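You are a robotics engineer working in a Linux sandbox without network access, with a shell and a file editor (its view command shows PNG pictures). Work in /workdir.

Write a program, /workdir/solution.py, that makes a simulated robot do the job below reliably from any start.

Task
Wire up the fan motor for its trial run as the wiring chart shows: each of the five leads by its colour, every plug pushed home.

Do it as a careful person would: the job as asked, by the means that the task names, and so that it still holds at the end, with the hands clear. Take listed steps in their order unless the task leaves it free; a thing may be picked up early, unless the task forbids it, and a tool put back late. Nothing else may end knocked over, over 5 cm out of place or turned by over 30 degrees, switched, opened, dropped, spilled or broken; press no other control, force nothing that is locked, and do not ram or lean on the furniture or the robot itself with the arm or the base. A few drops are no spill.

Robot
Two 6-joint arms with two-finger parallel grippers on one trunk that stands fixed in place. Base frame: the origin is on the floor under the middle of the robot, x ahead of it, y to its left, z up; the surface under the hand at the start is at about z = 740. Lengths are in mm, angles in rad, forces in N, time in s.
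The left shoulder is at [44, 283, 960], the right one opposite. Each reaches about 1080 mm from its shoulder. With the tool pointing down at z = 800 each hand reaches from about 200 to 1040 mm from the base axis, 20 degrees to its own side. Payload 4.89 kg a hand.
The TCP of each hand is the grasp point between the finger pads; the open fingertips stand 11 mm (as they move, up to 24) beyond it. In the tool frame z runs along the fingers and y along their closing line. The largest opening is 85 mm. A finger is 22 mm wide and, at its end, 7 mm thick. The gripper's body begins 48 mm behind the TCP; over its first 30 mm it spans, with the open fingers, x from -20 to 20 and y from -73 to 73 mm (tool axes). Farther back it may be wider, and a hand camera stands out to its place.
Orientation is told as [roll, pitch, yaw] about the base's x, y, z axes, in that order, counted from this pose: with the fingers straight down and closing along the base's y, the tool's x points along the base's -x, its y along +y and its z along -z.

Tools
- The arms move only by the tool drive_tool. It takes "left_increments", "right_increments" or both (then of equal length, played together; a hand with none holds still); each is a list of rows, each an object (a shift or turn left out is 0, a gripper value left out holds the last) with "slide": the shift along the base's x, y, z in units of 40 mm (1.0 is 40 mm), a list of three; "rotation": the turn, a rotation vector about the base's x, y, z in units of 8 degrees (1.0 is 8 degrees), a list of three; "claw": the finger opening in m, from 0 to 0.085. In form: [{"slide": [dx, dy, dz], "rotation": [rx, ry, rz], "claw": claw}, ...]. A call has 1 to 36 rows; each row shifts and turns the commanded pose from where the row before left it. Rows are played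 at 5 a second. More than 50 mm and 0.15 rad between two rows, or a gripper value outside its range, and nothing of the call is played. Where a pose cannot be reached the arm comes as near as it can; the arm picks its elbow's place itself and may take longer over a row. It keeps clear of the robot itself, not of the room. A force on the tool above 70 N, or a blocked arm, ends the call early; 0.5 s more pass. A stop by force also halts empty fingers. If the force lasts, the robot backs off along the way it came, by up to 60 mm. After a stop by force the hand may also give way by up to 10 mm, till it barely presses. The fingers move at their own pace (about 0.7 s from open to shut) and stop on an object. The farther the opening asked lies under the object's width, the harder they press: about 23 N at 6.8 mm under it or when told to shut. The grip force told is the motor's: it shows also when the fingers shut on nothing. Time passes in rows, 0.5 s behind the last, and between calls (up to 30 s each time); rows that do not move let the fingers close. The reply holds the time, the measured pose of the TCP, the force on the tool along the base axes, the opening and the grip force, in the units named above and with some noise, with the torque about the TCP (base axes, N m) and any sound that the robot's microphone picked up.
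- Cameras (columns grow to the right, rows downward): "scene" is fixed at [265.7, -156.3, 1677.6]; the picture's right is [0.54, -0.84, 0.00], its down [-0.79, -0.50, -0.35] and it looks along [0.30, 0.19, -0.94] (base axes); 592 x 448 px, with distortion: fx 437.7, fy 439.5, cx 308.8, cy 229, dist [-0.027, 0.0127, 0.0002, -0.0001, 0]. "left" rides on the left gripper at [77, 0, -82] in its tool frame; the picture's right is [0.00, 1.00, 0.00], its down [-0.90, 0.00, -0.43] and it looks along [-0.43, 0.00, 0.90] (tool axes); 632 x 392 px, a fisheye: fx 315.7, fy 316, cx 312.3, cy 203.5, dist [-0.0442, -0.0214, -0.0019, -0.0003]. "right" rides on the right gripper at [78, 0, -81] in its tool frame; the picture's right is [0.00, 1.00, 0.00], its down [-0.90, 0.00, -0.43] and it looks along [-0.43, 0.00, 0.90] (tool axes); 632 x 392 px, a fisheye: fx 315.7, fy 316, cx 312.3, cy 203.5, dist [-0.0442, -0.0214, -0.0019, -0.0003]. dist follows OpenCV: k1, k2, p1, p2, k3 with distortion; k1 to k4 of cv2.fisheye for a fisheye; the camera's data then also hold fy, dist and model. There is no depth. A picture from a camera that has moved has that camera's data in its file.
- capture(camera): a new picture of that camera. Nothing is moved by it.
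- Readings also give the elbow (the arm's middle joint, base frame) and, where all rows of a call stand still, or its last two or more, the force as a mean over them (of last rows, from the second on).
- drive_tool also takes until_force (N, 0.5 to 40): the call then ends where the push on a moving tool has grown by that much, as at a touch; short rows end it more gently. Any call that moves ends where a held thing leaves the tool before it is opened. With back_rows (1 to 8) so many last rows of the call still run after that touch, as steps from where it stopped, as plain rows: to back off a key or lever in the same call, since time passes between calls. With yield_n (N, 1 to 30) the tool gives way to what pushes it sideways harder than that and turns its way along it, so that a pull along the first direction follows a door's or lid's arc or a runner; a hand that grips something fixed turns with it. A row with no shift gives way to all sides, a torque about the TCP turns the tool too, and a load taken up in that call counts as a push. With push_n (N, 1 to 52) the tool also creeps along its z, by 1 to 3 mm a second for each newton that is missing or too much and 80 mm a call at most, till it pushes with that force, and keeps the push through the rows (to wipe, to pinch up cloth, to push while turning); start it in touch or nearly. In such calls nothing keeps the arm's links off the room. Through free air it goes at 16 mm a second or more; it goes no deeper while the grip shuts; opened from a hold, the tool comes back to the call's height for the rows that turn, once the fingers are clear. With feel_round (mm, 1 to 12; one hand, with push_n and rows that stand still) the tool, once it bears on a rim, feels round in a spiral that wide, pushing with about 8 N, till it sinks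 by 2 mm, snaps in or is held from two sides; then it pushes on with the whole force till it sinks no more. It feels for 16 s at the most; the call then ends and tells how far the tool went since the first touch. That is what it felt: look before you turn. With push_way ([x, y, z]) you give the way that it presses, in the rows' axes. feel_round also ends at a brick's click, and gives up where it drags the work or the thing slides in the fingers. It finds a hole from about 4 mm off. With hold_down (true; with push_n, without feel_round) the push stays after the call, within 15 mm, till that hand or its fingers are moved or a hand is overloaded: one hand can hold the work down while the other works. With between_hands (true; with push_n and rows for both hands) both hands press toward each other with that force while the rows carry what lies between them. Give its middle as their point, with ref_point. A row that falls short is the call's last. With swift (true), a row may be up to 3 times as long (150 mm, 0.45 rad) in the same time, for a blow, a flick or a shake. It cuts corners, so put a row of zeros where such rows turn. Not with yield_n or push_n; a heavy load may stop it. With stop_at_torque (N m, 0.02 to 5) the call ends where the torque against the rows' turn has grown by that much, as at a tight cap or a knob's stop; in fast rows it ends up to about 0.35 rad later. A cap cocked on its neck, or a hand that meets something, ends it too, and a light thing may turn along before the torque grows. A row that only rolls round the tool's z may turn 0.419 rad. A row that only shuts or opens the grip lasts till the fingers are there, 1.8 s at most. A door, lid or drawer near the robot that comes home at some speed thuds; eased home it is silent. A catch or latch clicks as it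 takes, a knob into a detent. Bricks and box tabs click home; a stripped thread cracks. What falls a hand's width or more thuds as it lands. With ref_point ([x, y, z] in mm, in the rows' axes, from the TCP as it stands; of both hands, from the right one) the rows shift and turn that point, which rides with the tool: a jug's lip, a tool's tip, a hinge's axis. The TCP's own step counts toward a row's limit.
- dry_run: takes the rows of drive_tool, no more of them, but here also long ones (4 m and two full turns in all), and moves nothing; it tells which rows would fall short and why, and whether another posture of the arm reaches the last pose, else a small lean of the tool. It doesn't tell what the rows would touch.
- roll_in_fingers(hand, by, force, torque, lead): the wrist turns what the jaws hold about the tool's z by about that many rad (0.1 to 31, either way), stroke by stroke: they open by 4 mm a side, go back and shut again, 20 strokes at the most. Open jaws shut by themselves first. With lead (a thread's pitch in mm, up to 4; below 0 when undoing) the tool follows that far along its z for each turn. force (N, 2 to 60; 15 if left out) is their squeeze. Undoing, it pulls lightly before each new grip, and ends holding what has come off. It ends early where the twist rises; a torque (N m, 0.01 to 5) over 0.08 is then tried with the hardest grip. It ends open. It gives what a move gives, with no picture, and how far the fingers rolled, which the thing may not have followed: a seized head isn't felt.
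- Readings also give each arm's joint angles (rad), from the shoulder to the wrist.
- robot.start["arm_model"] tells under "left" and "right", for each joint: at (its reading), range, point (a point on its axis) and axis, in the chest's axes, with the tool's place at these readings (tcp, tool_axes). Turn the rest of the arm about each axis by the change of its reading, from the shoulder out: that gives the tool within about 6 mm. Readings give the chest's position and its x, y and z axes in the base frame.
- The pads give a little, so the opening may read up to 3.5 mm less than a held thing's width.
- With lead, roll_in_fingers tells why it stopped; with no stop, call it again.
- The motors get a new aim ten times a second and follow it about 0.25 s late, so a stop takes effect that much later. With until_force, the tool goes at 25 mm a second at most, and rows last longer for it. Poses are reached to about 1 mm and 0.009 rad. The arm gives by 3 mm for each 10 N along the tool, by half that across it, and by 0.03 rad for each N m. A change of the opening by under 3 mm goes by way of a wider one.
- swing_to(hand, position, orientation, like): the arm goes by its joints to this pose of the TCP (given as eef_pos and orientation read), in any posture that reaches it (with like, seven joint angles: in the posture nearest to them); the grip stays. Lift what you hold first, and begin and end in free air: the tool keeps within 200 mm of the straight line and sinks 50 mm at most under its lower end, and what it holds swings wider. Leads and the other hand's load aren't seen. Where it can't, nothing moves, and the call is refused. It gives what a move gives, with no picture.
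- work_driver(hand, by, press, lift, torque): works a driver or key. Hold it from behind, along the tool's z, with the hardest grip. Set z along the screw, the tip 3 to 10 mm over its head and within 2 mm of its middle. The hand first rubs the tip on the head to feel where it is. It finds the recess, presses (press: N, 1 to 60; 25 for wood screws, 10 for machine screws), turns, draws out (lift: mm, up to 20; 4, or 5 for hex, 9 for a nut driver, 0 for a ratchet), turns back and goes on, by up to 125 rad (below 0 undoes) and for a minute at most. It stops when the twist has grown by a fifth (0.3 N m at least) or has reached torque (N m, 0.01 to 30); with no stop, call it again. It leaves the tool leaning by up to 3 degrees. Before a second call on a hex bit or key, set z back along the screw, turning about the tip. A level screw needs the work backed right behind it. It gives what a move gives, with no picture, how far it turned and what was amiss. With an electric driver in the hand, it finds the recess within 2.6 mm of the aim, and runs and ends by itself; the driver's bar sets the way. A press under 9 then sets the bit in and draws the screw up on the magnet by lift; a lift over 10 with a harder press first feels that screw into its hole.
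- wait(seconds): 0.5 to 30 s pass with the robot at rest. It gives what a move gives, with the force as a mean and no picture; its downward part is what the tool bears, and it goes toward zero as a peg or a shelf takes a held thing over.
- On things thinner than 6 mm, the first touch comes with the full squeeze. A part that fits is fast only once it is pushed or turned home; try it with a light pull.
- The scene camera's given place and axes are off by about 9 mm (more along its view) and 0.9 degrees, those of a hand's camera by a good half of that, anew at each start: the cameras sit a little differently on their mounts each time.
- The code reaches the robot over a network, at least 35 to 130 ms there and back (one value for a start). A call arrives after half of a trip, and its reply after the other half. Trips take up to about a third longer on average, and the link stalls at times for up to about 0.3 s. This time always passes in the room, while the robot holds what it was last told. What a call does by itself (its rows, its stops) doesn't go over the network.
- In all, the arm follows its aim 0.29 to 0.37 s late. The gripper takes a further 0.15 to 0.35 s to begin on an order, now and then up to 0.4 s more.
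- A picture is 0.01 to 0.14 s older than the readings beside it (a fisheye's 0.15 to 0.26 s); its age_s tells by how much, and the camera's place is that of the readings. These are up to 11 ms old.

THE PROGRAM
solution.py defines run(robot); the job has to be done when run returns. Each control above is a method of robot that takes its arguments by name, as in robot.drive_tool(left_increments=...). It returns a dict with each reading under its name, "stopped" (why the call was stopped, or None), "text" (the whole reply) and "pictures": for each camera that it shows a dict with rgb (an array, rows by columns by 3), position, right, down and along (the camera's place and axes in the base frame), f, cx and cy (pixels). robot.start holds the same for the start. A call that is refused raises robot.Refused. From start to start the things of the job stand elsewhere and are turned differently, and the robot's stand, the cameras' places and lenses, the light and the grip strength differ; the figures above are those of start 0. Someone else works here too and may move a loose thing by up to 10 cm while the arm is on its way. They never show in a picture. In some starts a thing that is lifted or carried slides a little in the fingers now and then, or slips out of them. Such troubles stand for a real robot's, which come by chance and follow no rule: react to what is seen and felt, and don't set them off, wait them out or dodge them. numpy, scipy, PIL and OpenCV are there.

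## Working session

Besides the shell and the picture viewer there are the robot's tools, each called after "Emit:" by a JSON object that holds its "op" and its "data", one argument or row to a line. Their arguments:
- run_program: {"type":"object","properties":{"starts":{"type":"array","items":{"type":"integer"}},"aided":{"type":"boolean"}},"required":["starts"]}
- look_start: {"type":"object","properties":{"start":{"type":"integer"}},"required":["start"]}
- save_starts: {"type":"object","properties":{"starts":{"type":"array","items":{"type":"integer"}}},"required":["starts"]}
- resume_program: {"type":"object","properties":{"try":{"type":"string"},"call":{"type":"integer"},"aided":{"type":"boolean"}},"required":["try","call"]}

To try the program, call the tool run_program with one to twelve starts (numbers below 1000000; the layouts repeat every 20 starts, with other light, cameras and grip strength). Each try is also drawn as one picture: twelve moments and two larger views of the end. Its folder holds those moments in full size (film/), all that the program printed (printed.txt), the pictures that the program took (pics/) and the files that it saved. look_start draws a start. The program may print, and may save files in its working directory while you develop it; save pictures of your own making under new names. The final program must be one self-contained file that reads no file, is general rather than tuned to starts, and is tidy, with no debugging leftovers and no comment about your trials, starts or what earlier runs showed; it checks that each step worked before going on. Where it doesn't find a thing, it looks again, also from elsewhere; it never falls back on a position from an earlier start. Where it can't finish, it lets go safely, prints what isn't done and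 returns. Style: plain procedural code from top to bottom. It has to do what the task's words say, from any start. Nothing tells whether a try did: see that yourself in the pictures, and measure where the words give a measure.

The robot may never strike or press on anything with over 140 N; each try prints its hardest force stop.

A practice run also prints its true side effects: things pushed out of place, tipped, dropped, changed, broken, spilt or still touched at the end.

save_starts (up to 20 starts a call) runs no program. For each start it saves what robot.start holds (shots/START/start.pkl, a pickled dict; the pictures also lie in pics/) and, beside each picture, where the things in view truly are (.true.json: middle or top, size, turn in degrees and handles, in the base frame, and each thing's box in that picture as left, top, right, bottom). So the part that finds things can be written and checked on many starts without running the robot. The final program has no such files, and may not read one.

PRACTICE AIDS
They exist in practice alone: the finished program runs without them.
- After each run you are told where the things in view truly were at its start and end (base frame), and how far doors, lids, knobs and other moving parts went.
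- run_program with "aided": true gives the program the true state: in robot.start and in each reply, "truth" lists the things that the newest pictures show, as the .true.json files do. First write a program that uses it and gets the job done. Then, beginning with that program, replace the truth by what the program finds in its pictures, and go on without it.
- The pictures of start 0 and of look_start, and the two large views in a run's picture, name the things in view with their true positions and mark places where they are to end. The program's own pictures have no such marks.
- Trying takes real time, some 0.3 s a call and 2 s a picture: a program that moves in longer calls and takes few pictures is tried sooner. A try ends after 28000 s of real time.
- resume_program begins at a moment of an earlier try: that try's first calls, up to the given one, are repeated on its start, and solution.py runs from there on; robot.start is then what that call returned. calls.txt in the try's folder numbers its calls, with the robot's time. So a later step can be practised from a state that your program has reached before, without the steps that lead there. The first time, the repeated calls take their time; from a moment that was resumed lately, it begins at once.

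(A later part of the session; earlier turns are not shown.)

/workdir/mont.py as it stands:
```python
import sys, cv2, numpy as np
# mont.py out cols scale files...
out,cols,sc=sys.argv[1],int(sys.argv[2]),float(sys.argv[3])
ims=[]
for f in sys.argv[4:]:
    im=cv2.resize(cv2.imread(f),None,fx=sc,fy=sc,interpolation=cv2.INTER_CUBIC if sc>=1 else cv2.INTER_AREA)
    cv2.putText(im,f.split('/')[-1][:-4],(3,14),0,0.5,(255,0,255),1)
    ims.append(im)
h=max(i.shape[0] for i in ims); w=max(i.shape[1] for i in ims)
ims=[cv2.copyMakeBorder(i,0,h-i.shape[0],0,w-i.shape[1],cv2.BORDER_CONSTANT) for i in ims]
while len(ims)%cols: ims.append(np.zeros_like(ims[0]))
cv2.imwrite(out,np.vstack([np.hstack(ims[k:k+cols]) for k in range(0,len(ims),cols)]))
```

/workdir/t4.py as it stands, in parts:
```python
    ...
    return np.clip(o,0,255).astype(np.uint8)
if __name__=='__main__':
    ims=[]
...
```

View /workdir/runs/006_start0/film.png

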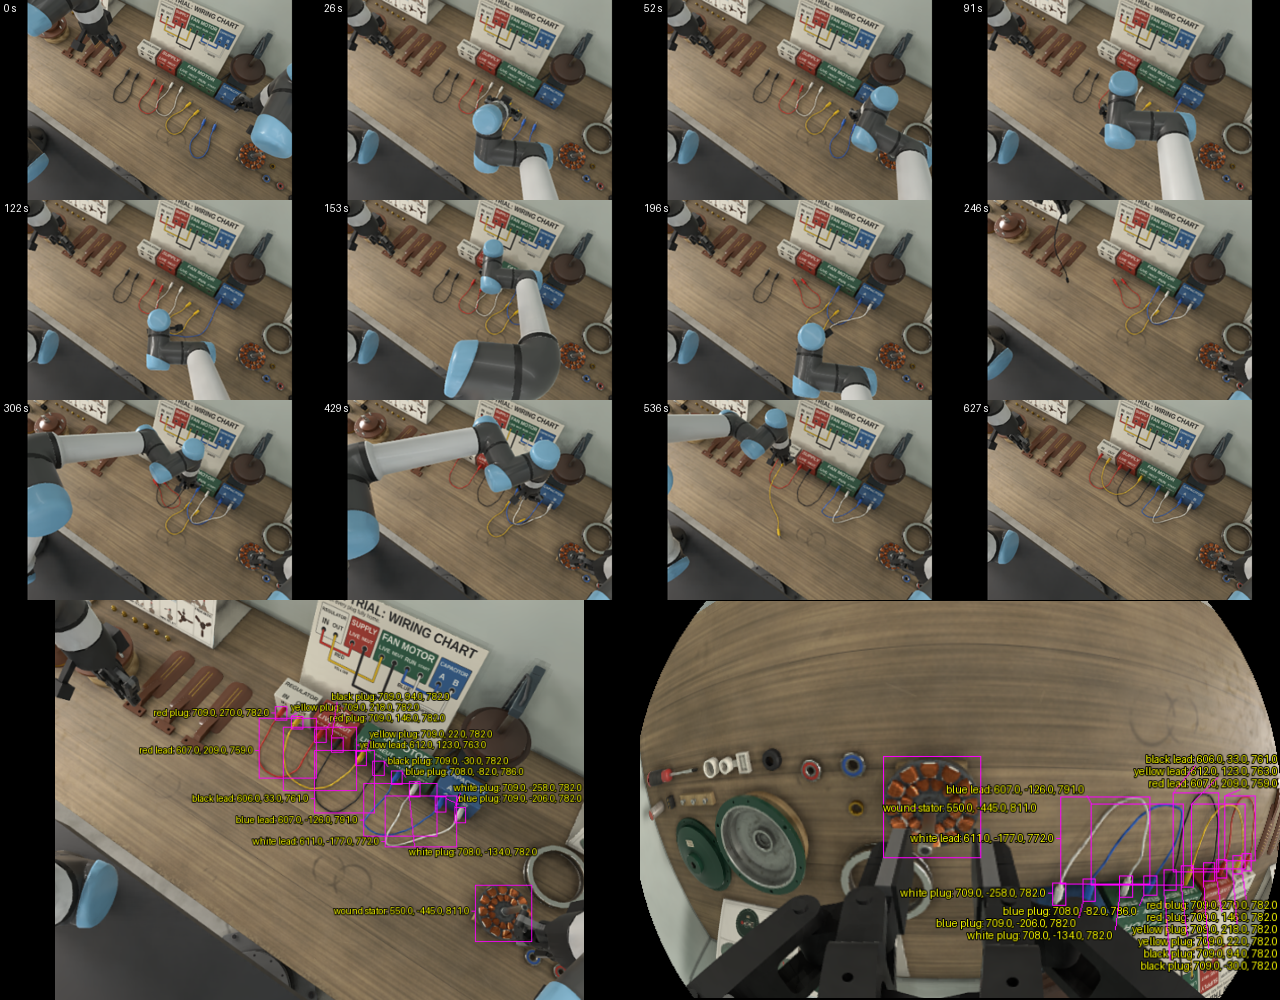

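```bash
cd /workdir && grep -v '^ *\. ' runs/006_start0/log.txt | cut -c1-190 | head -190
```

```text
> survey #0 t=0
  = adjust 0.07
  = adjust 0.06
  = adjust 0.05
  = adjust 0.06
  > look_down left -125 150 340 #13 t=16.7
    = find_plugs [<red [-99.7  77.9] 14d s0.96 r30/30> <red [-93.4 132.2] 6d s0.93 r30/30> <yellow [-101.9  -86.3] -15d s0.84 r30/30> <yellow [-174.  -124.8] -4d s0.68 r30/30> <yellow [-208.
  = adjust 0.05
  = adjust 0.06
  = adjust 0.05
  = adjust 0.07
  > look_down right -125 -150 340 #29 t=38.8
    = find_plugs [<red [-99.3  77.7] 15d s0.90 r30/30> <red [-92.9 132. ] 6d s0.86 r30/30> <yellow [-101.4  -87. ] -14d s0.96 r30/30> <yellow [-115.8 -141.2] -15d s0.96 r30/30> <blue [-134.2
= choose_order [blue white black red yellow]
> work_on blue #32 t=41.9
    > look_down right -137.14 -223.12 290 #32 t=41.9
      = find_plugs [<yellow [-115.3 -141. ] -15d s0.98 r30/30> <yellow [-101.4  -86.7] -15d s0.96 r30/30> <blue [-133.9 -250.7] 6d s0.99 r30/8> <blue [-140. -195.] 5d s0.99 r30/8>]
    > look_down right -125 -160 350 #35 t=45.4
      = find_plugs [<red [-99.2  77.7] 16d s0.88 r30/30> <red [-92.9 132. ] 6d s0.85 r30/30> <yellow [-101.2  -86.9] -15d s0.97 r30/30> <yellow [-115.6 -140.9] -15d s0.96 r30/30> <blue [-134
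  = choose_plug <blue [-133.9 -250.7] 6d s0.99 r30/8>
  > take right <blue [-133.9 -250.7] 6d s0.99 r30/8> 0.11 #38 t=48.5
    = find_plugs [<blue [-133.1 -250.5] 6d s0.99 r30/30> <blue [-139.1 -194.5] 8d s0.98 r30/8>]
  > hang_and_lay 8 1 #44 t=58.5
  > insert 8 #48 t=73.5
    T held [  5.5   0.3 -18.9] -90.0 90
    = find_shoulder -1.75
    > press_home right [ 704.8 -205.2  800.4    0.     0.    -0. ] #53 t=80.0
  > check_plug right blue 8 #56 t=85.3
    = find_shoulder -0.75
> work_on blue #59 t=87.8
    > look_down right -370.04 -42.69 290 #59 t=87.8
      = find_plugs [<blue [-313.5  -57. ] 135d s0.98 r30/30>]
  = choose_plug <blue [-313.5  -57. ] 135d s0.98 r30/30>
  > take right <blue [-313.5  -57. ] 135d s0.98 r30/30> 2.36 #62 t=91.5
    = find_plugs []
    !! MISHAP the blue plug is not where it was #65
> let_go #65 t=97.5
> work_on blue #67 t=100.5
    > look_down right -313.46 -56.99 290 #67 t=100.5
      = find_plugs [<blue [-313.5  -57.1] 135d s0.99 r30/30>]
    > look_down right -290 -160 350 #70 t=105.9
      = find_plugs [<blue [-313.   -56.8] 134d s0.97 r30/30>]
  = choose_plug <blue [-313.5  -57.1] 135d s0.99 r30/30>
  > take right <blue [-313.5  -57.1] 135d s0.99 r30/30> 2.36 #73 t=109.0
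    = find_plugs [<blue [-314.1  -57.3] 134d s0.99 r8/30>]
  > swing_round 8 [660.2 -81.2 844.9   0.    0.   -0. ] #79 t=121.6
  > insert 6 #80 t=127.0
    T held [  5.1  -0.1 -22.7] -90.0 90
    = find_shoulder -0.75
    > press_home right [703.9 -81.2 804.5   0.    0.   -0. ] #85 t=133.4
  > check_plug right blue 6 #89 t=139.7
    = find_shoulder -0.75
> work_on white #92 t=142.2
    > look_down right -100 17.34 290 #92 t=142.2
      = find_plugs [<red [-99.3  77.4] 14d s0.99 r30/30> <red [-93.3 132.1] 6d s0.96 r30/30> <yellow [-101.7  -86. ] -12d s0.98 r30/8> <yellow [-115.6 -140.2] -14d s0.90 r30/30> <black [-113
  = choose_plug <white [-49.5 -11.4] 4d s0.99 r30/30>
  > take right <white [-49.5 -11.4] 4d s0.99 r30/30> 0.07 #95 t=144.9
    = find_plugs [<red [-98.9  77.5] 14d s0.97 r30/30> <red [-92.2 132.3] 6d s0.89 r30/30> <yellow [-100.9  -86.6] -15d s0.99 r30/6> <white [-56.4  44.6] 5d s0.99 r30/30>]
    = find_plugs [<red [-99.   77.6] 14d s1.00 r30/30> <red [-92.6 132.4] 6d s0.98 r30/30> <yellow [-101.3  -86.3] -15d s0.93 r30/14> <white [-56.6  44.1] 5d s0.99 r30/30> <white [-49.5 -11.
  > hang_and_lay 9 1 #104 t=157.0
  > insert 9 #108 t=172.1
    T held [  5.4   0.3 -17.9] -90.0 90
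    = find_shoulder -0.50
    > press_home right [ 703.5 -257.2  800.6    0.     0.    -0. ] #112 t=177.4
  > check_plug right white 9 #116 t=183.9
    = find_shoulder -0.75
> work_on white #119 t=186.5
    > look_down right -370.04 -94.69 290 #119 t=186.5
      = find_plugs [<white [-351.9 -127.9] 156d s0.99 r30/30>]
  = choose_plug <white [-351.9 -127.9] 156d s0.99 r30/30>
  > take right <white [-351.9 -127.9] 156d s0.99 r30/30> 2.72 #122 t=190.2
    = find_plugs [<white [-353.3 -127.9] 155d s0.99 r30/30>]
  > swing_round 9 [ 660.1 -133.2  844.9    0.     0.    -0. ] #128 t=202.7
  > insert 7 #129 t=208.1
    T held [  5.5  -0.1 -19. ] -90.0 90
    = find_shoulder -1.00
    > press_home right [ 704.1 -133.2  801.3    0.     0.    -0. ] #135 t=215.7
  > check_plug right white 7 #139 t=222.2
    = find_shoulder -1.25
> work_on black #142 t=224.8
    > look_down left -119.11 252.82 290 #142 t=224.8
      = find_plugs [<red [-87.3 126.1] 63d s0.97 r30/30> <red [-60.1  91. ] 70d s0.95 r30/30> <black [-122.3  281.1] 9d s0.79 r30/30> <black [-114.3  226.4] 9d s0.63 r30/30>]
  = choose_plug <black [-122.3  281.1] 9d s0.79 r30/30>
  > take left <black [-122.3  281.1] 9d s0.79 r30/30> 0.15 #146 t=231.8
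    = find_plugs [<black [-120.9  281.5] 10d s0.71 r30/30>]
  > hang_and_lay 3 -1 #152 t=241.3
  > insert 3 #156 t=257.2
    T held [  5.5   0.1 -18. ] -90.0 90
    = find_shoulder 2.50
    > press_home left [700.8  94.8 800.    0.    0.   -0. ] #162 t=264.6
  > check_plug left black 3 #166 t=270.7
    = find_shoulder 0.50
> work_on black #169 t=273.2
    > look_down left -370.04 -81.31 290 #169 t=273.2
      = find_plugs [<black [-313.3  -59.8] -138d s0.85 r30/30>]
    > look_down right -440 -160 350 #172 t=277.0
      = find_plugs []
  = choose_plug <black [-313.3  -59.8] -138d s0.85 r30/30>
  > take left <black [-313.3  -59.8] -138d s0.85 r30/30> -2.40 #176 t=284.4
    = find_plugs [<yellow [-115.3 -142. ] -17d s0.92 r30/10> <black [-313.9  -61.5] -136d s0.85 r30/30>]
  > swing_round 3 [660.2 -29.2 844.9   0.    0.   -0. ] #183 t=300.6
  > insert 5 #184 t=306.0
    T held [  5.5  -0.4 -17.6] -90.0 90
    = find_shoulder 1.00
    > press_home left [702.2 -29.2 799.8   0.    0.   -0. ] #188 t=311.3
  > check_plug left black 5 #192 t=317.6
    = find_shoulder 0.25
> work_on red #195 t=320.1
    > look_down left -100 108.57 290 #195 t=320.1
      = find_plugs [<red [-86.8 126.5] 64d s0.97 r30/30> <red [-59.9  90.7] 70d s0.85 r8/10> <yellow [-101.   -86.3] -15d s0.87 r30/16> <yellow [-184.  -124.7] 0d s0.66 r0/0> <yellow [-205.1
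  = choose_plug <red [-86.8 126.5] 64d s0.97 r30/30>
  > take left <red [-86.8 126.5] 64d s0.97 r30/30> 1.11 #198 t=323.0
    = find_plugs [<red [-87.3 126.5] 63d s0.98 r30/30> <red [-60.1  91.3] 68d s0.86 r9/8>]
  > hang_and_lay 0 -1 #204 t=332.8
  > insert 0 #208 t=347.4
    T held [  5.3   0.1 -18.7] -90.0 90
    = find_shoulder -0.50
    > press_home left [704.  270.8 801.1   0.    0.   -0. ] #212 t=352.7
  > check_plug left red 0 #216 t=359.2
    = find_shoulder -0.75
> work_on red #219 t=361.7
    > look_down left -370.04 94.69 290 #219 t=361.7
      = find_plugs [<red [-331.7  142.1] -145d s0.96 r30/30>]
  = choose_plug <red [-331.7  142.1] -145d s0.96 r30/30>
  > take left <red [-331.7  142.1] -145d s0.96 r30/30> -2.53 #222 t=365.5
    = find_plugs [<red [-332.8  140.5] -145d s0.99 r30/30>]
  > swing_round 0 [660.4 146.8 844.9   0.    0.   -0. ] #228 t=377.5
  > insert 2 #229 t=382.8
    T held [  6.3  -0.4 -19.6] -90.0 90
    = find_shoulder -0.25
    > press_home left [703.6 146.8 801.4   0.    0.   -0. ] #234 t=389.3
  > check_plug left red 2 #238 t=395.2
    = find_shoulder -1.00
> work_on yellow #241 t=397.7
    > look_down left -100.98 -86.27 290 #241 t=397.7
      = find_plugs []
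    > look_down right -125 -160 350 #244 t=401.0
      = find_plugs [<yellow [-115.3 -141.9] -14d s0.75 r8/30>]
  = choose_plug <yellow [-115.3 -141.9] -14d s0.75 r8/30>
  > take left <yellow [-115.3 -141.9] -14d s0.75 r8/30> -0.24 #248 t=409.9
    = find_plugs [<yellow [-113.2 -143.1] -13d s0.60 r8/30>]
  > hang_and_lay 1 -1 #256 t=426.6
    !! MISHAP the plug slipped out of the fingers #257
> let_go #257 t=429.2
> work_on yellow #259 t=432.1
    > look_down right -115.27 -141.92 290 #259 t=432.1
      = find_plugs [<yellow [-135.6 -185.9] -34d s0.88 r30/6>]
    > look_down right -125 -160 350 #263 t=439.6
      = find_plugs [<yellow [-136.  -185.2] -34d s0.80 r30/6>]
  = choose_plug <yellow [-135.6 -185.9] -34d s0.88 r30/6>
  > take left <yellow [-135.6 -185.9] -34d s0.88 r30/6> -0.59 #266 t=442.6
    = find_plugs [<yellow [-134.6 -186.5] -35d s0.88 r30/5>]
    !! MISHAP the yellow plug was not gripped cleanly #274
> let_go #274 t=458.9
> work_on yellow #276 t=463.3
    > look_down right -136.01 -185.19 290 #276 t=463.3
      = find_plugs [<yellow [-133.  -183.4] -32d s0.61 r30/3>]
    > look_down right -125 -160 350 #280 t=473.0
      = find_plugs [<yellow [-132.7 -183.9] -32d s0.63 r30/4>]
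    > look_down right -290 -160 350 #283 t=476.2
      = find_plugs []
    > look_down right -440 -160 350 #286 t=480.0
      = find_plugs []
    > look_down left -125 160 350 #289 t=483.7
      = find_plugs [<yellow [-99.5 -83.2] -5d s0.82 r30/19> <yellow [-261.9 -120.9] -55d s0.61 r30/30> <yellow [-143.7  -76.1] 164d s0.59 r20/30> <yellow [-172.8  -65.1] 155d s0.56 r30/30> <
  = choose_plug <yellow [-99.5 -83.2] -5d s0.82 r30/19>
  > take left <yellow [-99.5 -83.2] -5d s0.82 r30/19> -0.09 #293 t=492.4
    = find_plugs [<yellow [-132.  -184.8] -33d s0.94 r22/7> <yellow [-99.5 -82.1] -3d s0.66 r30/4>]
  > hang_and_lay 1 -1 #299 t=503.1
    !! MISHAP the plug slipped out of the fingers #300
> let_go #300 t=505.6
> work_on yellow #302 t=509.1
    > look_down left -100 -83.23 290 #302 t=509.1
      = find_plugs [<yellow [-111.8   55.7] 35d s0.95 r30/30> <yellow [-115.7 -167. ] -47d s0.83 r8/18>]
  = choose_plug <yellow [-111.8   55.7] 35d s0.95 r30/30>
  > take left <yellow [-111.8   55.7] 35d s0.95 r30/30> 0.61 #305 t=512.1
    = find_plugs [<yellow [-111.4   55.4] 36d s0.99 r29/30> <blue [ -25.5 -139.3] 13d s0.67 r11/8>]
  > hang_and_lay 1 -1 #311 t=521.4
  > insert 1 #315 t=535.9
    T held [  5.1   0.2 -18.6] -90.0 88
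    = find_shoulder -1.00
    > press_home left [704.5 218.8 800.9   0.    0.   -0. ] #320 t=544.2
  > check_plug left yellow 1 #324 t=550.2
    = find_shoulder -1.00
> work_on yellow #327 t=552.8
    > look_down left -370.04 42.69 290 #327 t=552.8
      = find_plugs [<yellow [-315.1   56.9] -136d s0.97 r30/30>]
  = choose_plug <yellow [-315.1   56.9] -136d s0.97 r30/30>
  > take left <yellow [-315.1   56.9] -136d s0.97 r30/30> -2.38 #330 t=556.5
    = find_plugs [<yellow [-316.2   55.3] -136d s0.99 r30/30>]
```

```bash
cd /workdir && sed -n '/work_on yellow #241/,/work_on yellow #302/p' runs/006_start0/log.txt | grep '^ *\. ' | sed -n '1,200p' | cut -c1-220 | grep -E '#(25[1-9]|29[5-9]|30[01]) '; ls runs/006_start0/pics/*.png | tail -32 | tr '\n' ' ' | sed 's#runs/006_start0/pics/##g'; cd runs/006_start0/pics; python3 /workdir/mont.py /workdir/v/a.png 3 1.0 $(ls 2[4-9]*.png 30*.png | grep -E '^(247|251|262|269|29[2-7]|304)') 065*.png $(ls 3[6-9]*.png | tail -4)
```

```text
    . #253 l3 p=[-116.5 -142.4   44.7] yaw=-0.23 F=[0.3, 0.0, 0.0] w=19.0   
    . #254 l2 p=[-114.2 -143.    45.7] yaw=-0.22 F=[-1.0, 0.0, 0.4] w=19.0   
    . #255 l6 p=[-115.3 -143.2   29. ] yaw=-0.22 F=[-0.6, 0.5, 0.1] w=19.0 {'until_force': 7}  
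    . #256 l3 p=[-115.3 -143.2   29.1] yaw=-0.22 F=[0.3, 0.4, 0.2] w=13.1   
    . #257 l18 p=[-115.7 -143.1  228.2] yaw=-0.22 F=[-0.1, -0.2, -0.9] w=0.0  stopped in row 10 (left hand): the held thing left the tool; the commanded pose is now the measured one ['heard: thud']
  . #258 l3 p=[-116.2 -143.2  227.9] yaw=-0.22 F=[0.5, -0.2, -0.3] w=24.0   
  . #259 l2 p=[-116.2 -143.2  227.9] yaw=-0.22 F=[-0.7, -0.4, -0.3] w=24.0   
    . #297 l3 p=[-102.2  -81.7   45.4] yaw=-0.05 F=[-0.6, 0.4, 0.2] w=18.9   
    . #298 l6 p=[-101.2  -81.4   28.6] yaw=-0.05 F=[-0.5, 0.3, 0.5] w=18.9 {'until_force': 7}  
    . #299 l3 p=[-101.2  -81.5   28.7] yaw=-0.05 F=[-0.4, 0.6, 1.2] w=12.6   
    . #300 l18 p=[-97.3 -78.7 188.1] yaw=-0.04 F=[6.9, -1.9, -16.7] w=2.8  stopped in row 10 (left hand): the held thing left the tool; the commanded pose is now the measured one ['heard: thud']
  . #301 l3 p=[-97.9 -78.4 187.2] yaw=-0.04 F=[0.1, 0.0, -0.5] w=23.5   
271_left.png 279_left.png 282_left.png 287_right.png 291_left.png 303_right.png 306_right.png 310_left.png 321_right.png 324_right.png 328_right.png 331_right.png 335_left.png 338_left.png 348_left.png 351_left.png 362_left.png 371_left.png 374_left.png 377_left.png 388_left.png 396_left.png 400_left.png 403_left.png 406_left.png 409_left.png 412_left.png 416_right.png 419_right.png 422_right.png 425_right.png 428_right.png [ WARN:0@0.060] global loadsave.cpp:275 findDecoder imread_('065*.png'): can't open/read file: check file path/integrity
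Traceback (most recent call last):
  File "/workdir/mont.py", line 6, in <module>
    im=cv2.resize(cv2.imread(f),None,fx=sc,fy=sc,interpolation=cv2.INTER_CUBIC if sc>=1 else cv2.INTER_AREA)
cv2.error: OpenCV(4.12.0) /io/opencv/modules/imgproc/src/resize.cpp:4208: error: (-215:Assertion failed) !ssize.empty() in function 'resize'
```

View /workdir/v/a.png

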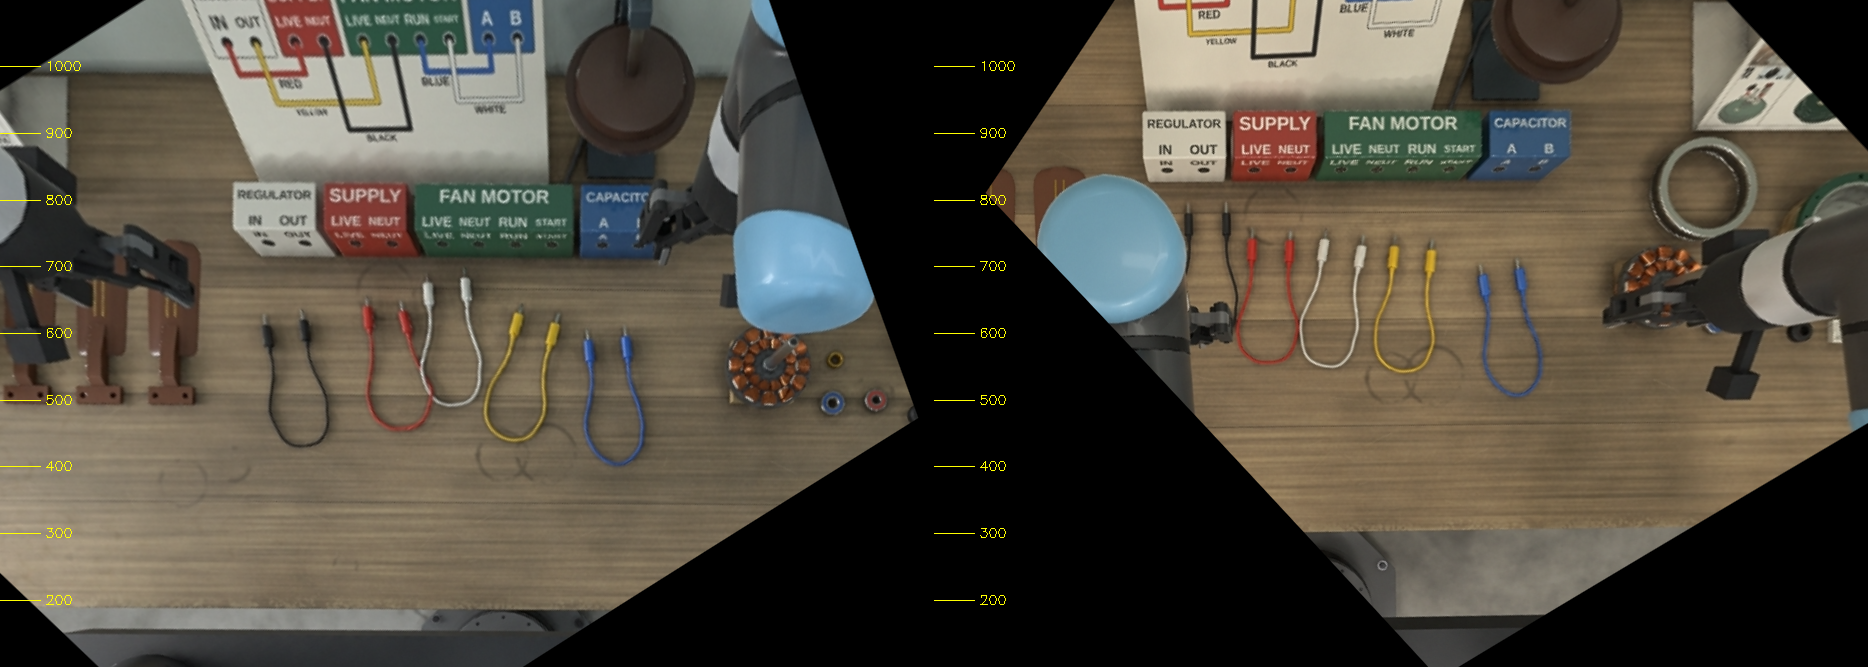

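```bash
cd /workdir && cat > pic.py <<'E'
import sys,glob,json,subprocess,os
# pic.py run cols scale n1 n2 | a-b ...   (my call numbers; nearest capture at or before)
def files(run):
    V=[json.loads(l) for l in open(f'/workdir/runs/{run}/views.jsonl')]
    F=[f for f in sorted(glob.glob(f'/workdir/runs/{run}/pics/*.png'),key=lambda f:int(os.path.basename(f).split('_')[0])) if not os.path.basename(f).startswith('000')]
    return list(zip(V,F[len(F)-len(V):]))
if __name__=='__main__':
    import cv2,numpy as np
    VF=files(sys.argv[1]); out=[]
    for a in sys.argv[4:]:
        if '-' in a: lo,hi=map(int,a.split('-')); out+=[x for x in VF if lo<=x[0]['n']<=hi]
        else: out.append([x for x in VF if x[0]['n']<=int(a)][-1])
    cols,sc=int(sys.argv[2]),float(sys.argv[3]); ims=[]
    for v,f in out:
        im=cv2.resize(cv2.imread(f),None,fx=sc,fy=sc,interpolation=cv2.INTER_CUBIC if sc>=1 else cv2.INTER_AREA); cv2.putText(im,f"#{v['n']} {v['hand'][0]}",(3,14),0,.5,(255,0,255),1); ims.append(im)
    while len(ims)%cols: ims.append(np.zeros_like(ims[0]))
    cv2.imwrite('/workdir/v/a.png',np.vstack([np.hstack(ims[k:k+cols]) for k in range(0,len(ims),cols)]))
E
python3 pic.py 006_start0 3 1.0 65 244 252 263 296 305 372-383; tail -3 runs/006_start0/calls.txt; sed -n 44,70p runs/006_start0/calls.txt | tr '\n' ';'
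```

```text
381 623.9 s drive_tool
382 624.0 s capture
383 627.1 s drive_tool
44 58.5 s drive_tool;45 62.8 s drive_tool;46 65.8 s drive_tool;47 67.5 s drive_tool;48 73.5 s drive_tool;49 75.1 s drive_tool;50 76.2 s drive_tool;51 77.2 s drive_tool;52 77.3 s capture;53 80.0 s drive_tool;54 81.8 s drive_tool;55 83.1 s drive_tool;56 85.3 s drive_tool;57 86.9 s drive_tool;58 87.8 s drive_tool;59 87.9 s capture;60 90.6 s drive_tool;61 91.5 s drive_tool;62 91.6 s capture;63 96.6 s drive_tool;64 97.5 s drive_tool;65 97.7 s capture;66 99.4 s drive_tool;67 100.5 s drive_tool;68 105.0 s drive_tool;69 105.9 s drive_tool;70 106.0 s capture;
```

View /workdir/v/a.png

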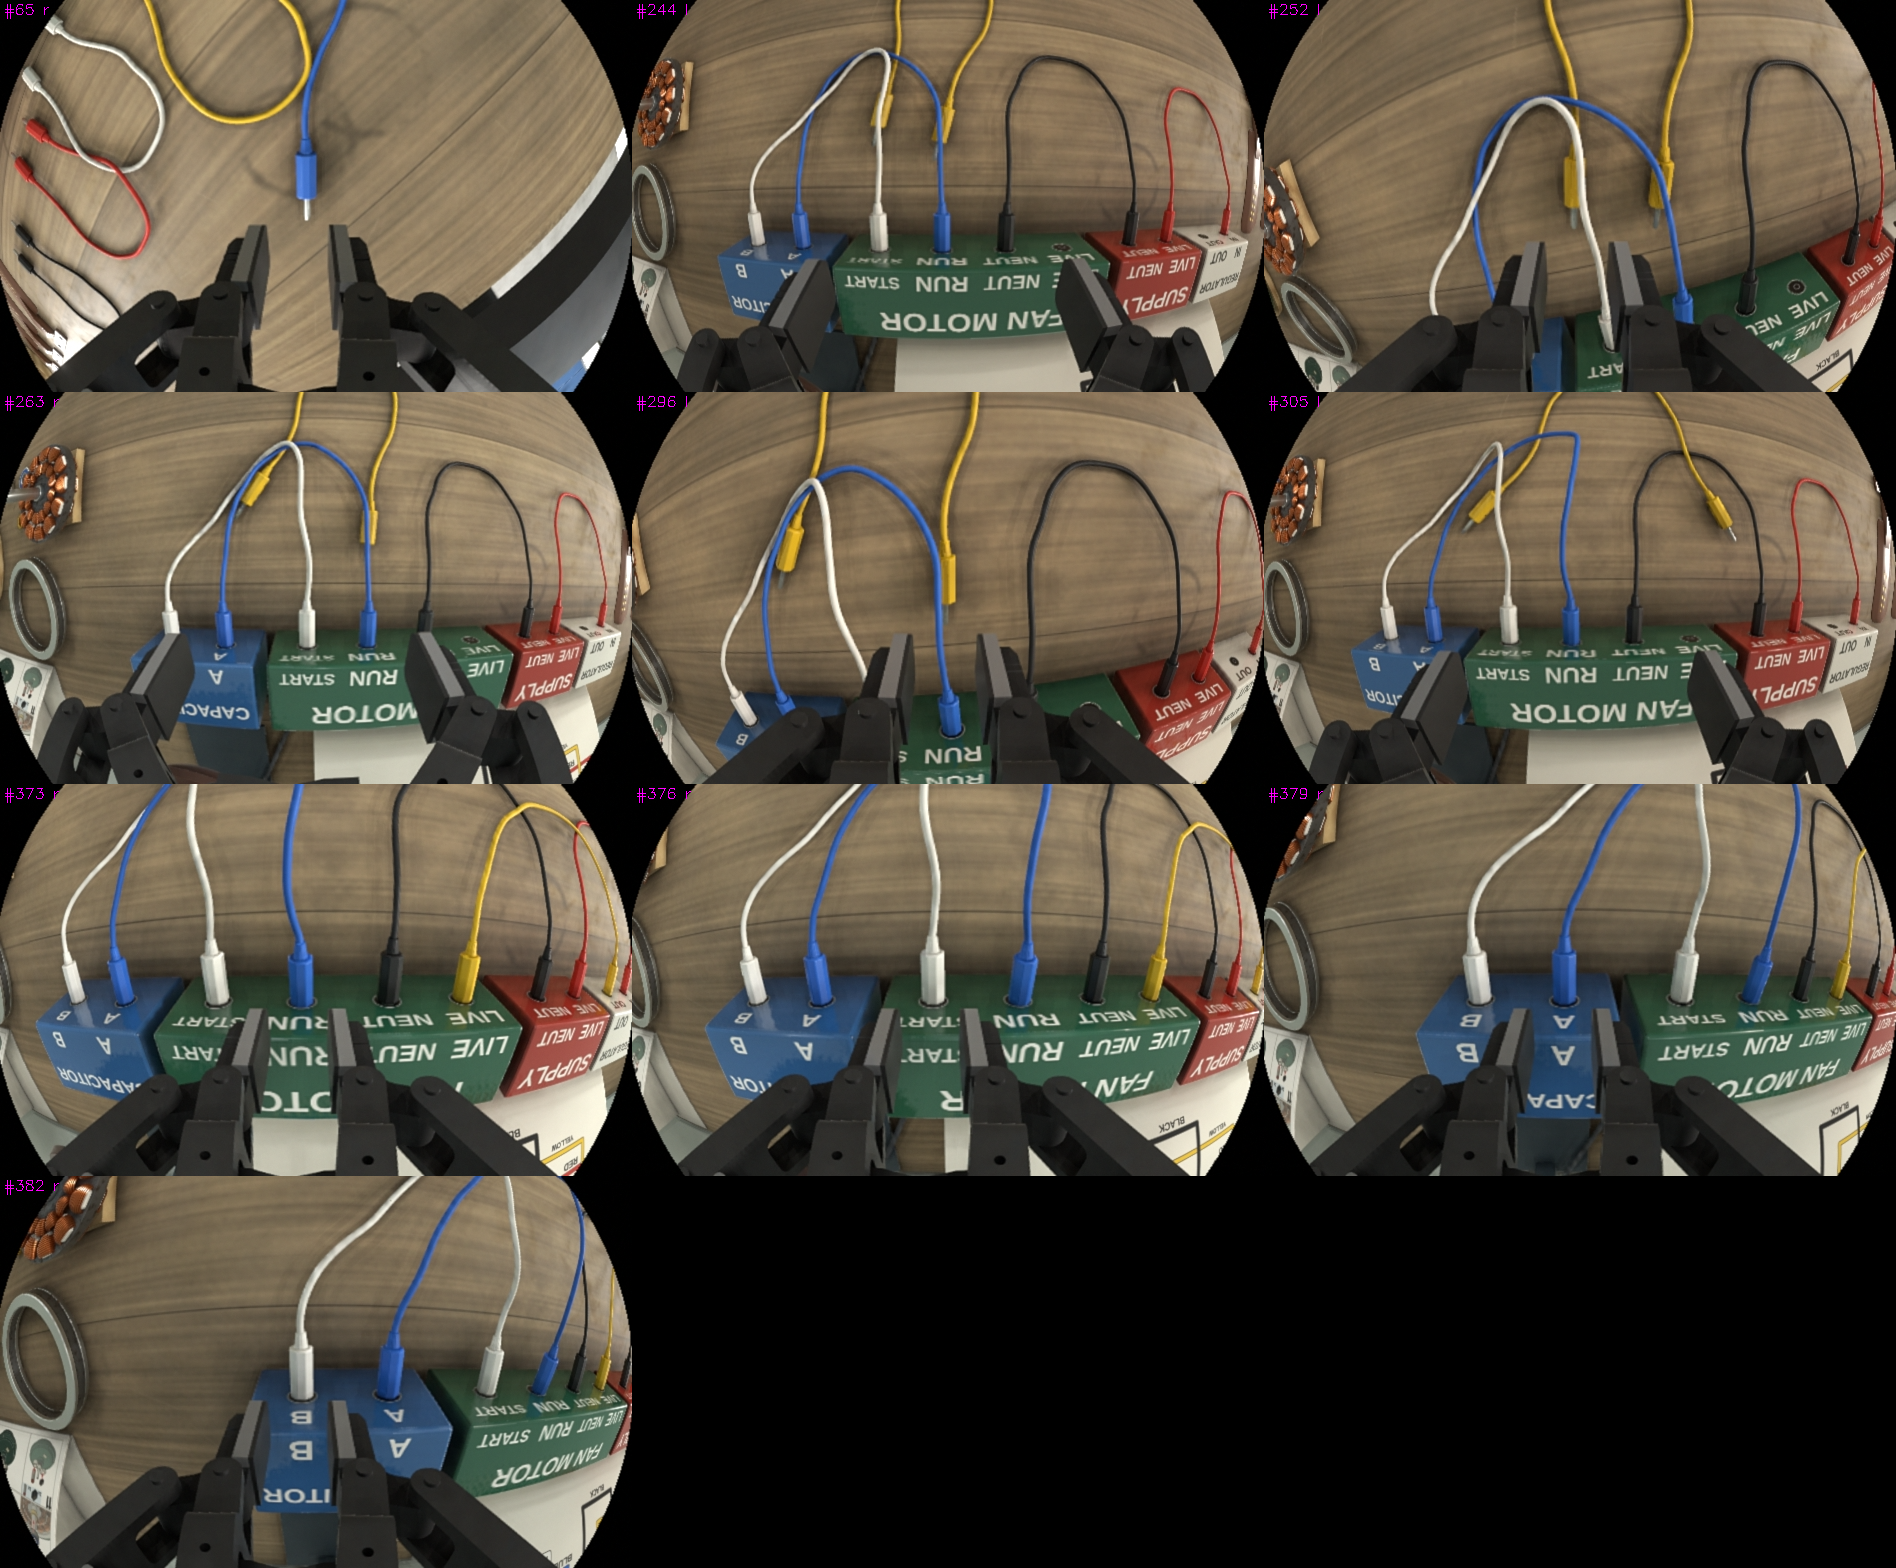

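```bash
cd /workdir && grep -A1 -E 'check_plug' runs/006_start0/log.txt | grep -c . ; grep -E 'check_plug|find_shoulder' runs/006_start0/log.txt | tail -20 | paste - - | cut -c1-120; python3 - <<'E'
import json
V=[json.loads(l) for l in open('/workdir/runs/006_start0/views.jsonl')]
for v in V:
    if v['n'] in (89,244,263,296,305,373): print(v['n'],[(t['centre'],t['yaw'],t['tilt']) for t in v['truth'] if t['name']=='blue plug'])
E
echo; sed -n '/insert 8/,/check_plug/p;/insert 7/,/check_plug/p;/insert 3/,/check_plug/p' runs/006_start0/log.txt | cut -c1-200 | head -42; echo; grep -v '^ *\. ' runs/006_start14/log.txt | grep -E 'order|take|held|shoulder|MISHAP|check_plug' | cut -c1-110 | paste - - | head -50
```

```text
59
> check_plug left red 0 #351 t=591.6	  = find_shoulder -1.00
> check_plug left yellow 1 #354 t=595.0	  = find_shoulder -1.00
> check_plug left red 2 #357 t=597.6	  = find_shoulder -1.00
> check_plug left black 3 #360 t=600.3	  = find_shoulder 0.25
> check_plug left yellow 4 #363 t=602.9	  = find_shoulder -1.00
> check_plug right black 5 #366 t=605.4	  = find_shoulder -0.25
> check_plug right blue 6 #370 t=613.7	  = find_shoulder 1.00
> check_plug right white 7 #373 t=616.3	  = find_shoulder -1.75
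> check_plug right blue 8 #376 t=618.8	  = find_shoulder -0.75
> check_plug right white 9 #379 t=621.4	  = find_shoulder -0.75
244 [([709.0, -82.0, 782.0], -90.0, 90), ([709.0, -206.0, 782.0], -90.0, 90)]
263 [([709.0, -82.0, 782.0], -90.0, 90), ([709.0, -206.0, 782.0], -90.0, 90)]
296 [([709.0, -82.0, 782.0], -90.0, 90), ([709.0, -206.0, 782.0], -90.0, 90)]
305 [([708.0, -82.0, 786.0], -90.0, 79), ([709.0, -206.0, 782.0], -91.0, 90)]
373 [([708.0, -82.0, 786.0], -90.0, 80), ([709.0, -206.0, 782.0], -91.0, 90)]

  > insert 8 #48 t=73.5
    . #49 r4 p=[ -45.9 -211.9   60.8] yaw=-0.00 F=[-0.7, -0.7, -0.5] w=12.8   
    . #50 r2 p=[ -44.6 -212.2   60.9] yaw=0.01 F=[-0.6, 0.1, -0.8] w=12.8   
    T held [  5.5   0.3 -18.9] -90.0 90
    = find_shoulder -1.75
    . #53 r9 p=[ -22.3 -212.7   60.3] yaw=-0.00 F=[-5.5, -2.6, 4.0] w=12.8 {'until_force': 13}  
    > press_home right [ 704.8 -205.2  800.4    0.     0.    -0. ] #53 t=80.0
      . #54 r5 p=[ -16.2 -212.6   60.5] yaw=-0.00 F=[-19.4, -5.0, 5.7] w=12.8   ['heard: snap']
      . #55 r3 p=[ -16.4 -212.7   60.2] yaw=0.00 F=[-3.5, -0.8, 3.1] w=12.8   
      . #56 r3 p=[ -16.5 -212.8   60.2] yaw=0.00 F=[-0.4, 0.0, -0.2] w=24.0   
  > check_plug right blue 8 #56 t=85.3
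  > insert 7 #129 t=208.1
    . #130 r4 p=[ -44.2 -140.7   61.1] yaw=-0.01 F=[0.2, -0.3, -0.3] w=13.1   
    . #131 r2 p=[ -45.6 -140.4   61.4] yaw=0.00 F=[-0.2, -0.4, 0.0] w=12.9   
    . #132 r2 p=[ -44.6 -139.7   61.1] yaw=0.00 F=[0.4, 0.6, 0.5] w=12.9   
    T held [  5.5  -0.1 -19. ] -90.0 90
    = find_shoulder -1.00
    . #135 r9 p=[ -23.3 -140.6   61.5] yaw=-0.00 F=[-3.9, -2.5, -0.3] w=12.9 {'until_force': 13}  
    > press_home right [ 704.1 -133.2  801.3    0.     0.    -0. ] #135 t=215.7
      . #136 r5 p=[ -16.5 -140.4   61.4] yaw=-0.01 F=[-14.3, -3.3, 5.5] w=12.9   ['heard: snap']
      . #137 r2 p=[ -16.1 -140.4   60.9] yaw=-0.01 F=[-20.9, -5.4, 4.1] w=12.9   
      . #138 r3 p=[ -16.4 -140.4   60.6] yaw=-0.01 F=[-4.9, -4.3, 1.8] w=12.9   
      . #139 r3 p=[ -16.4 -140.4   60.7] yaw=-0.01 F=[-0.1, 0.2, 0.0] w=24.2   
  > check_plug right white 7 #139 t=222.2
  > insert 3 #156 t=257.2
    . #157 l4 p=[-45.1  88.9  60.2] yaw=0.00 F=[-0.5, -0.5, -0.5] w=12.8   
    . #158 l2 p=[-45.6  87.4  60.3] yaw=0.00 F=[0.1, 0.7, -0.6] w=12.8   
    . #159 l2 p=[-44.8  88.1  60.1] yaw=-0.01 F=[-0.2, 0.2, -0.4] w=12.8   
    T held [  5.5   0.1 -18. ] -90.0 90
    = find_shoulder 2.50
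    . #162 l8 p=[-26.3  87.6  60. ] yaw=-0.01 F=[-1.2, -1.6, 0.1] w=12.8 {'until_force': 13}  
    > press_home left [700.8  94.8 800.    0.    0.   -0. ] #162 t=264.6
      . #163 l5 p=[-16.9  87.6  60. ] yaw=-0.01 F=[-9.9, -2.2, 2.9] w=12.8   ['heard: snap']
      . #164 l2 p=[-16.8  87.4  60.1] yaw=-0.01 F=[-18.5, 0.2, 3.3] w=12.8   
      . #165 l3 p=[-17.   87.5  59.9] yaw=-0.01 F=[-2.9, -1.3, -0.4] w=12.8   
      . #166 l3 p=[-16.  88.  60.] yaw=-0.01 F=[-0.1, -0.3, 0.0] w=23.8   
  > check_plug left black 3 #166 t=270.7

= choose_order [blue white black red yellow]	  > take right <blue [-149.5 -260.5] 10d s0.96 r30/30> 0.18 #38 t=50.5
    T held [  5.5  -0.1 -17.9] -90.0 90	    = find_shoulder -0.75
  > check_plug right blue 8 #58 t=90.5	    = find_shoulder -0.75
  > take right <blue [-323.6  -55.4] 131d s0.98 r30/30> 2.29 #64 t=97.0	    T held [  4.6   0.2 -18.3] -90.0 90
    = find_shoulder -1.50	  > check_plug right blue 6 #79 t=125.8
    = find_shoulder -0.75	  > take right <white [-114.2  -19.6] -11d s0.98 r30/30> -0.19 #85 t=131.7
    T held [  6.7   0.1 -18.1] -90.0 89	    = find_shoulder 0.50
  > check_plug right white 9 #103 t=167.7	    = find_shoulder -1.00
  > take right <white [-308.1 -105.3] 134d s0.99 r30/18> 2.34 #109 t=174.3	    T held [  3.5  -0.4 -18.5] -90.0 90
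    = find_shoulder -2.00	  > check_plug right white 7 #124 t=203.6
    = find_shoulder -1.50	  > take left <black [-64.5 235.3] 0d s0.96 r30/30> 0.00 #131 t=214.0
    T held [  4.1   0.7 -17.5] -90.0 90	    = find_shoulder -1.75
  > check_plug left black 3 #150 t=252.7	    = find_shoulder -1.50
  > take left <black [-314.9  -64.4] -138d s0.96 r26/30> -2.40 #156 t=259.1	    T held [  4.4   0.5 -18.4] -90.0 90
    = find_shoulder -1.50	  > check_plug left black 5 #171 t=288.4
    = find_shoulder 0.25	  > take left <red [-103.8  141.6] -3d s0.99 r30/30> -0.05 #177 t=294.0
    T held [  6.3  -0.4 -17.9] -90.0 90	    = find_shoulder -1.00
  > check_plug left red 0 #199 t=335.1	    = find_shoulder -1.00
  > take left <red [-310.7  112.3] -136d s0.97 r30/30> -2.37 #205 t=341.6	    T held [  4.7  -0.2 -19. ] -90.0 90
    = find_shoulder -2.75	  > check_plug left red 2 #219 t=369.3
    = find_shoulder -1.00	  > take left <yellow [-121.8 -125.1] -6d s0.98 r22/18> -0.11 #225 t=375.1
    T held [ 11.9   0.3 -21.5] -92.0 150	    = find_shoulder 4.75
  > check_plug left yellow 1 #247 t=415.7	    = find_shoulder None
    = find_shoulder None	    = find_shoulder None
    !! MISHAP the yellow plug is not in regulator OUT #256	  > take left <yellow [-319.7   79.2] -157d s0.96 r30/30> -2.75 #261 t=429.8
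    T held [  4.7   0.2 -18.5] -90.0 91	    = find_shoulder -2.25
  > check_plug left yellow 1 #279 t=471.9	    = find_shoulder -1.00
  > take left <yellow [-308.8   72.5] 175d s0.98 r30/30> -3.23 #285 t=478.3	    T held [  2.4   0.4 -14.8] -82.0 99
    = find_shoulder -4.25	  > check_plug left yellow 4 #300 t=518.5
    = find_shoulder -5.75	    = find_shoulder -1.50
> check_plug left red 0 #312 t=534.2	  = find_shoulder -0.50
> check_plug left yellow 1 #315 t=537.6	  = find_shoulder -1.00
> check_plug left red 2 #318 t=540.2	  = find_shoulder -0.75
> check_plug left black 3 #321 t=542.8	  = find_shoulder -1.25
> check_plug left yellow 4 #324 t=545.4	  = find_shoulder -1.50
> check_plug right black 5 #327 t=548.0	  = find_shoulder 0.25
> check_plug right blue 6 #331 t=557.1	  = find_shoulder -0.75
> check_plug right white 7 #334 t=559.7	  = find_shoulder -1.00
> check_plug right blue 8 #337 t=562.3	  = find_shoulder -0.50
> check_plug right white 9 #340 t=564.9	  = find_shoulder -1.00
```

```bash
cd /workdir && sed -n '/take left <yellow \[-121.8/,/work_on yellow #312/p' runs/006_start14/log.txt | cut -c1-260 | grep -vE 'l2 p.*w=(24|85|23|84)' | awk 'NR<=34 || /#(29[0-9]|30[0-9]) /' | head -70; python3 pic.py 006_start14 3 1.0 228 235-252 284 296 303
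```

```text
  > take left <yellow [-121.8 -125.1] -6d s0.98 r22/18> -0.11 #225 t=375.1
    . #226 l4 p=[-123.6 -125.5  115.2] yaw=-0.11 F=[-0.1, 0.7, 0.7] w=24.5   
    = find_plugs [<yellow [-120.8 -124.8] -5d s0.98 r23/16> <yellow [-114.9  -68.8] -5d s0.98 r30/14>]
    . #229 l3 p=[-123.  -123.4   45.5] yaw=-0.09 F=[0.2, 0.2, -0.1] w=19.4   
    . #230 l2 p=[-123.2 -124.8   45.7] yaw=-0.08 F=[-0.3, -0.5, 0.1] w=19.4   
    . #231 l6 p=[-123.1 -124.8   29.1] yaw=-0.08 F=[0.3, 0.1, 0.5] w=19.4 {'until_force': 7}  
    . #232 l3 p=[-123.1 -124.9   29.2] yaw=-0.08 F=[-0.2, 0.4, 0.5] w=13.2   
  > hang_and_lay 1 -1 #232 t=385.9
    . #233 l19 p=[-162.4  -95.   455. ] yaw=-0.08 F=[0.5, 0.2, 1.4] w=13.2   
    . #234 l9 p=[-344.1   57.3  450.3] yaw=0.48 F=[0.4, 0.6, 0.2] w=12.7   
    . #235 l5 p=[-344.    57.2  450.2] yaw=0.47 F=[-0.3, -0.1, 0.2] w=12.7   
    . #236 l25 p=[-61.  202.2 105.8] yaw=0.00 F=[-0.7, 0.4, 0.4] w=12.7   
  > insert 1 #236 t=400.7
    . #237 l4 p=[-46.2 212.3  64.1] yaw=0.00 F=[-0.6, 0.0, 1.0] w=12.7   
    . #238 l2 p=[-44.7 212.1  65.2] yaw=0.00 F=[-0.2, 1.2, -0.3] w=12.7   
    T held [ 11.9   0.3 -21.5] -92.0 150
    = find_shoulder 4.75
    . #241 l7 p=[-28.4 212.4  64.3] yaw=0.00 F=[-0.1, 0.5, -0.3] w=12.7 {'until_force': 13}  
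    > press_home left [798.  267.6 804.    0.    0.    0. ] #241 t=406.9
      . #242 l5 p=[-19.4 211.8  63. ] yaw=0.00 F=[-8.9, -0.4, 0.3] w=12.7   
      . #243 l2 p=[-18.6 211.6  62.7] yaw=0.00 F=[-13.8, 0.0, -1.3] w=12.7   
      . #244 l2 p=[-16.5 211.7  62.5] yaw=0.00 F=[-14.5, -0.1, -0.9] w=12.7   
      . #245 l2 p=[-14.6 211.6  62.5] yaw=0.00 F=[-18.5, 0.8, 0.6] w=12.7   
      . #246 l3 p=[-14.8 211.5  63.6] yaw=0.00 F=[-5.3, 0.6, 0.4] w=12.7   
      . #247 l3 p=[-14.8 211.5  63.9] yaw=0.00 F=[0.3, 0.4, 0.8] w=24.1   
  > check_plug left yellow 1 #247 t=415.7
    . #248 l4 p=[-19.4 212.1 125.4] yaw=0.00 F=[0.2, -0.9, -1.0] w=24.1   
    = find_shoulder None
    = find_shoulder None
    . #254 l3 p=[-35.3 186.1 114.8] yaw=-0.01 F=[-0.1, 0.6, 0.7] w=24.1   
    = find_shoulder None
    !! MISHAP the yellow plug is not in regulator OUT #256
> let_go #256 t=423.4
  . #257 l3 p=[-35.3 186.2 114.9] yaw=-0.01 F=[-0.9, -0.1, 0.4] w=24.1   
    . #290 l6 p=[-311.    71.6   24.9] yaw=3.07 F=[0.6, 0.5, -0.1] w=24.1 {'until_force': 7}  
    . #291 l3 p=[-310.9   71.6   24.9] yaw=3.08 F=[0.5, 0.1, -0.1] w=13.1   
  > swing_round 1 [760.   71.5 844.3   0.    0.    0. ] #291 t=491.4
    . #292 l33 p=[-58.5  15.8 105.3] yaw=-0.00 F=[0.3, 0.8, -0.3] w=13.1   
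  > insert 4 #292 t=498.8
    . #293 l4 p=[-45.4  16.1  60.3] yaw=-0.00 F=[-0.5, 0.3, 0.4] w=13.1   
    . #296 l10 p=[-30.7  15.7  59.2] yaw=-0.00 F=[-2.5, -0.2, -0.1] w=13.1 {'until_force': 13} stopped in row 8 (left hand): the force on the tool changed by as much as was asked; the commanded pose now li 
    . #297 l3 p=[-19.   16.4  55.8] yaw=0.00 F=[-0.8, -0.6, -0.2] w=13.1 {'push_n': 14, 'feel_round': 8} stopped in row 3 (left hand): it sank and bears again, or is held from two sides; the commanded pose is now th ['the left tool went since the first touch: 
    > press_home left [807.3  71.6 799.7   0.    0.    0. ] #297 t=512.9
      . #298 l5 p=[-16.8  16.3  55.9] yaw=0.00 F=[-31.4, 3.7, 7.4] w=13.1   
      . #299 l4 p=[-16.7  16.3  55.9] yaw=0.00 F=[-0.7, 0.0, 2.9] w=13.1   
      . #300 l3 p=[-16.7  16.4  55.9] yaw=0.00 F=[-0.1, 1.1, 0.1] w=23.4   
  > check_plug left yellow 4 #300 t=518.5
    . #301 l4 p=[-19.5  15.8 125.3] yaw=0.00 F=[-0.3, -0.6, 1.1] w=23.4   
    . #304 l7 p=[-22.9  16.2  59.1] yaw=0.00 F=[-0.8, 0.1, -0.6] w=23.4   
    . #305 l3 p=[-22.9  16.2  59.2] yaw=0.00 F=[-0.5, -0.1, 0.0] w=12.8   
    > press_home left [803.   71.6 798.8   0.    0.    0. ] #305 t=525.4
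      . #306 l5 p=[-17.5  16.1  59.7] yaw=0.00 F=[-16.7, 3.3, 4.8] w=12.8   ['heard: snap']
      . #307 l2 p=[-17.   16.2  59.4] yaw=0.00 F=[-23.0, 2.2, 7.8] w=12.8   
      . #308 l3 p=[-17.4  16.4  59. ] yaw=0.00 F=[-2.3, 1.9, 2.5] w=12.8   
      . #309 l3 p=[-16.3  15.3  59. ] yaw=0.00 F=[0.1, 0.9, 0.1] w=23.4   
```

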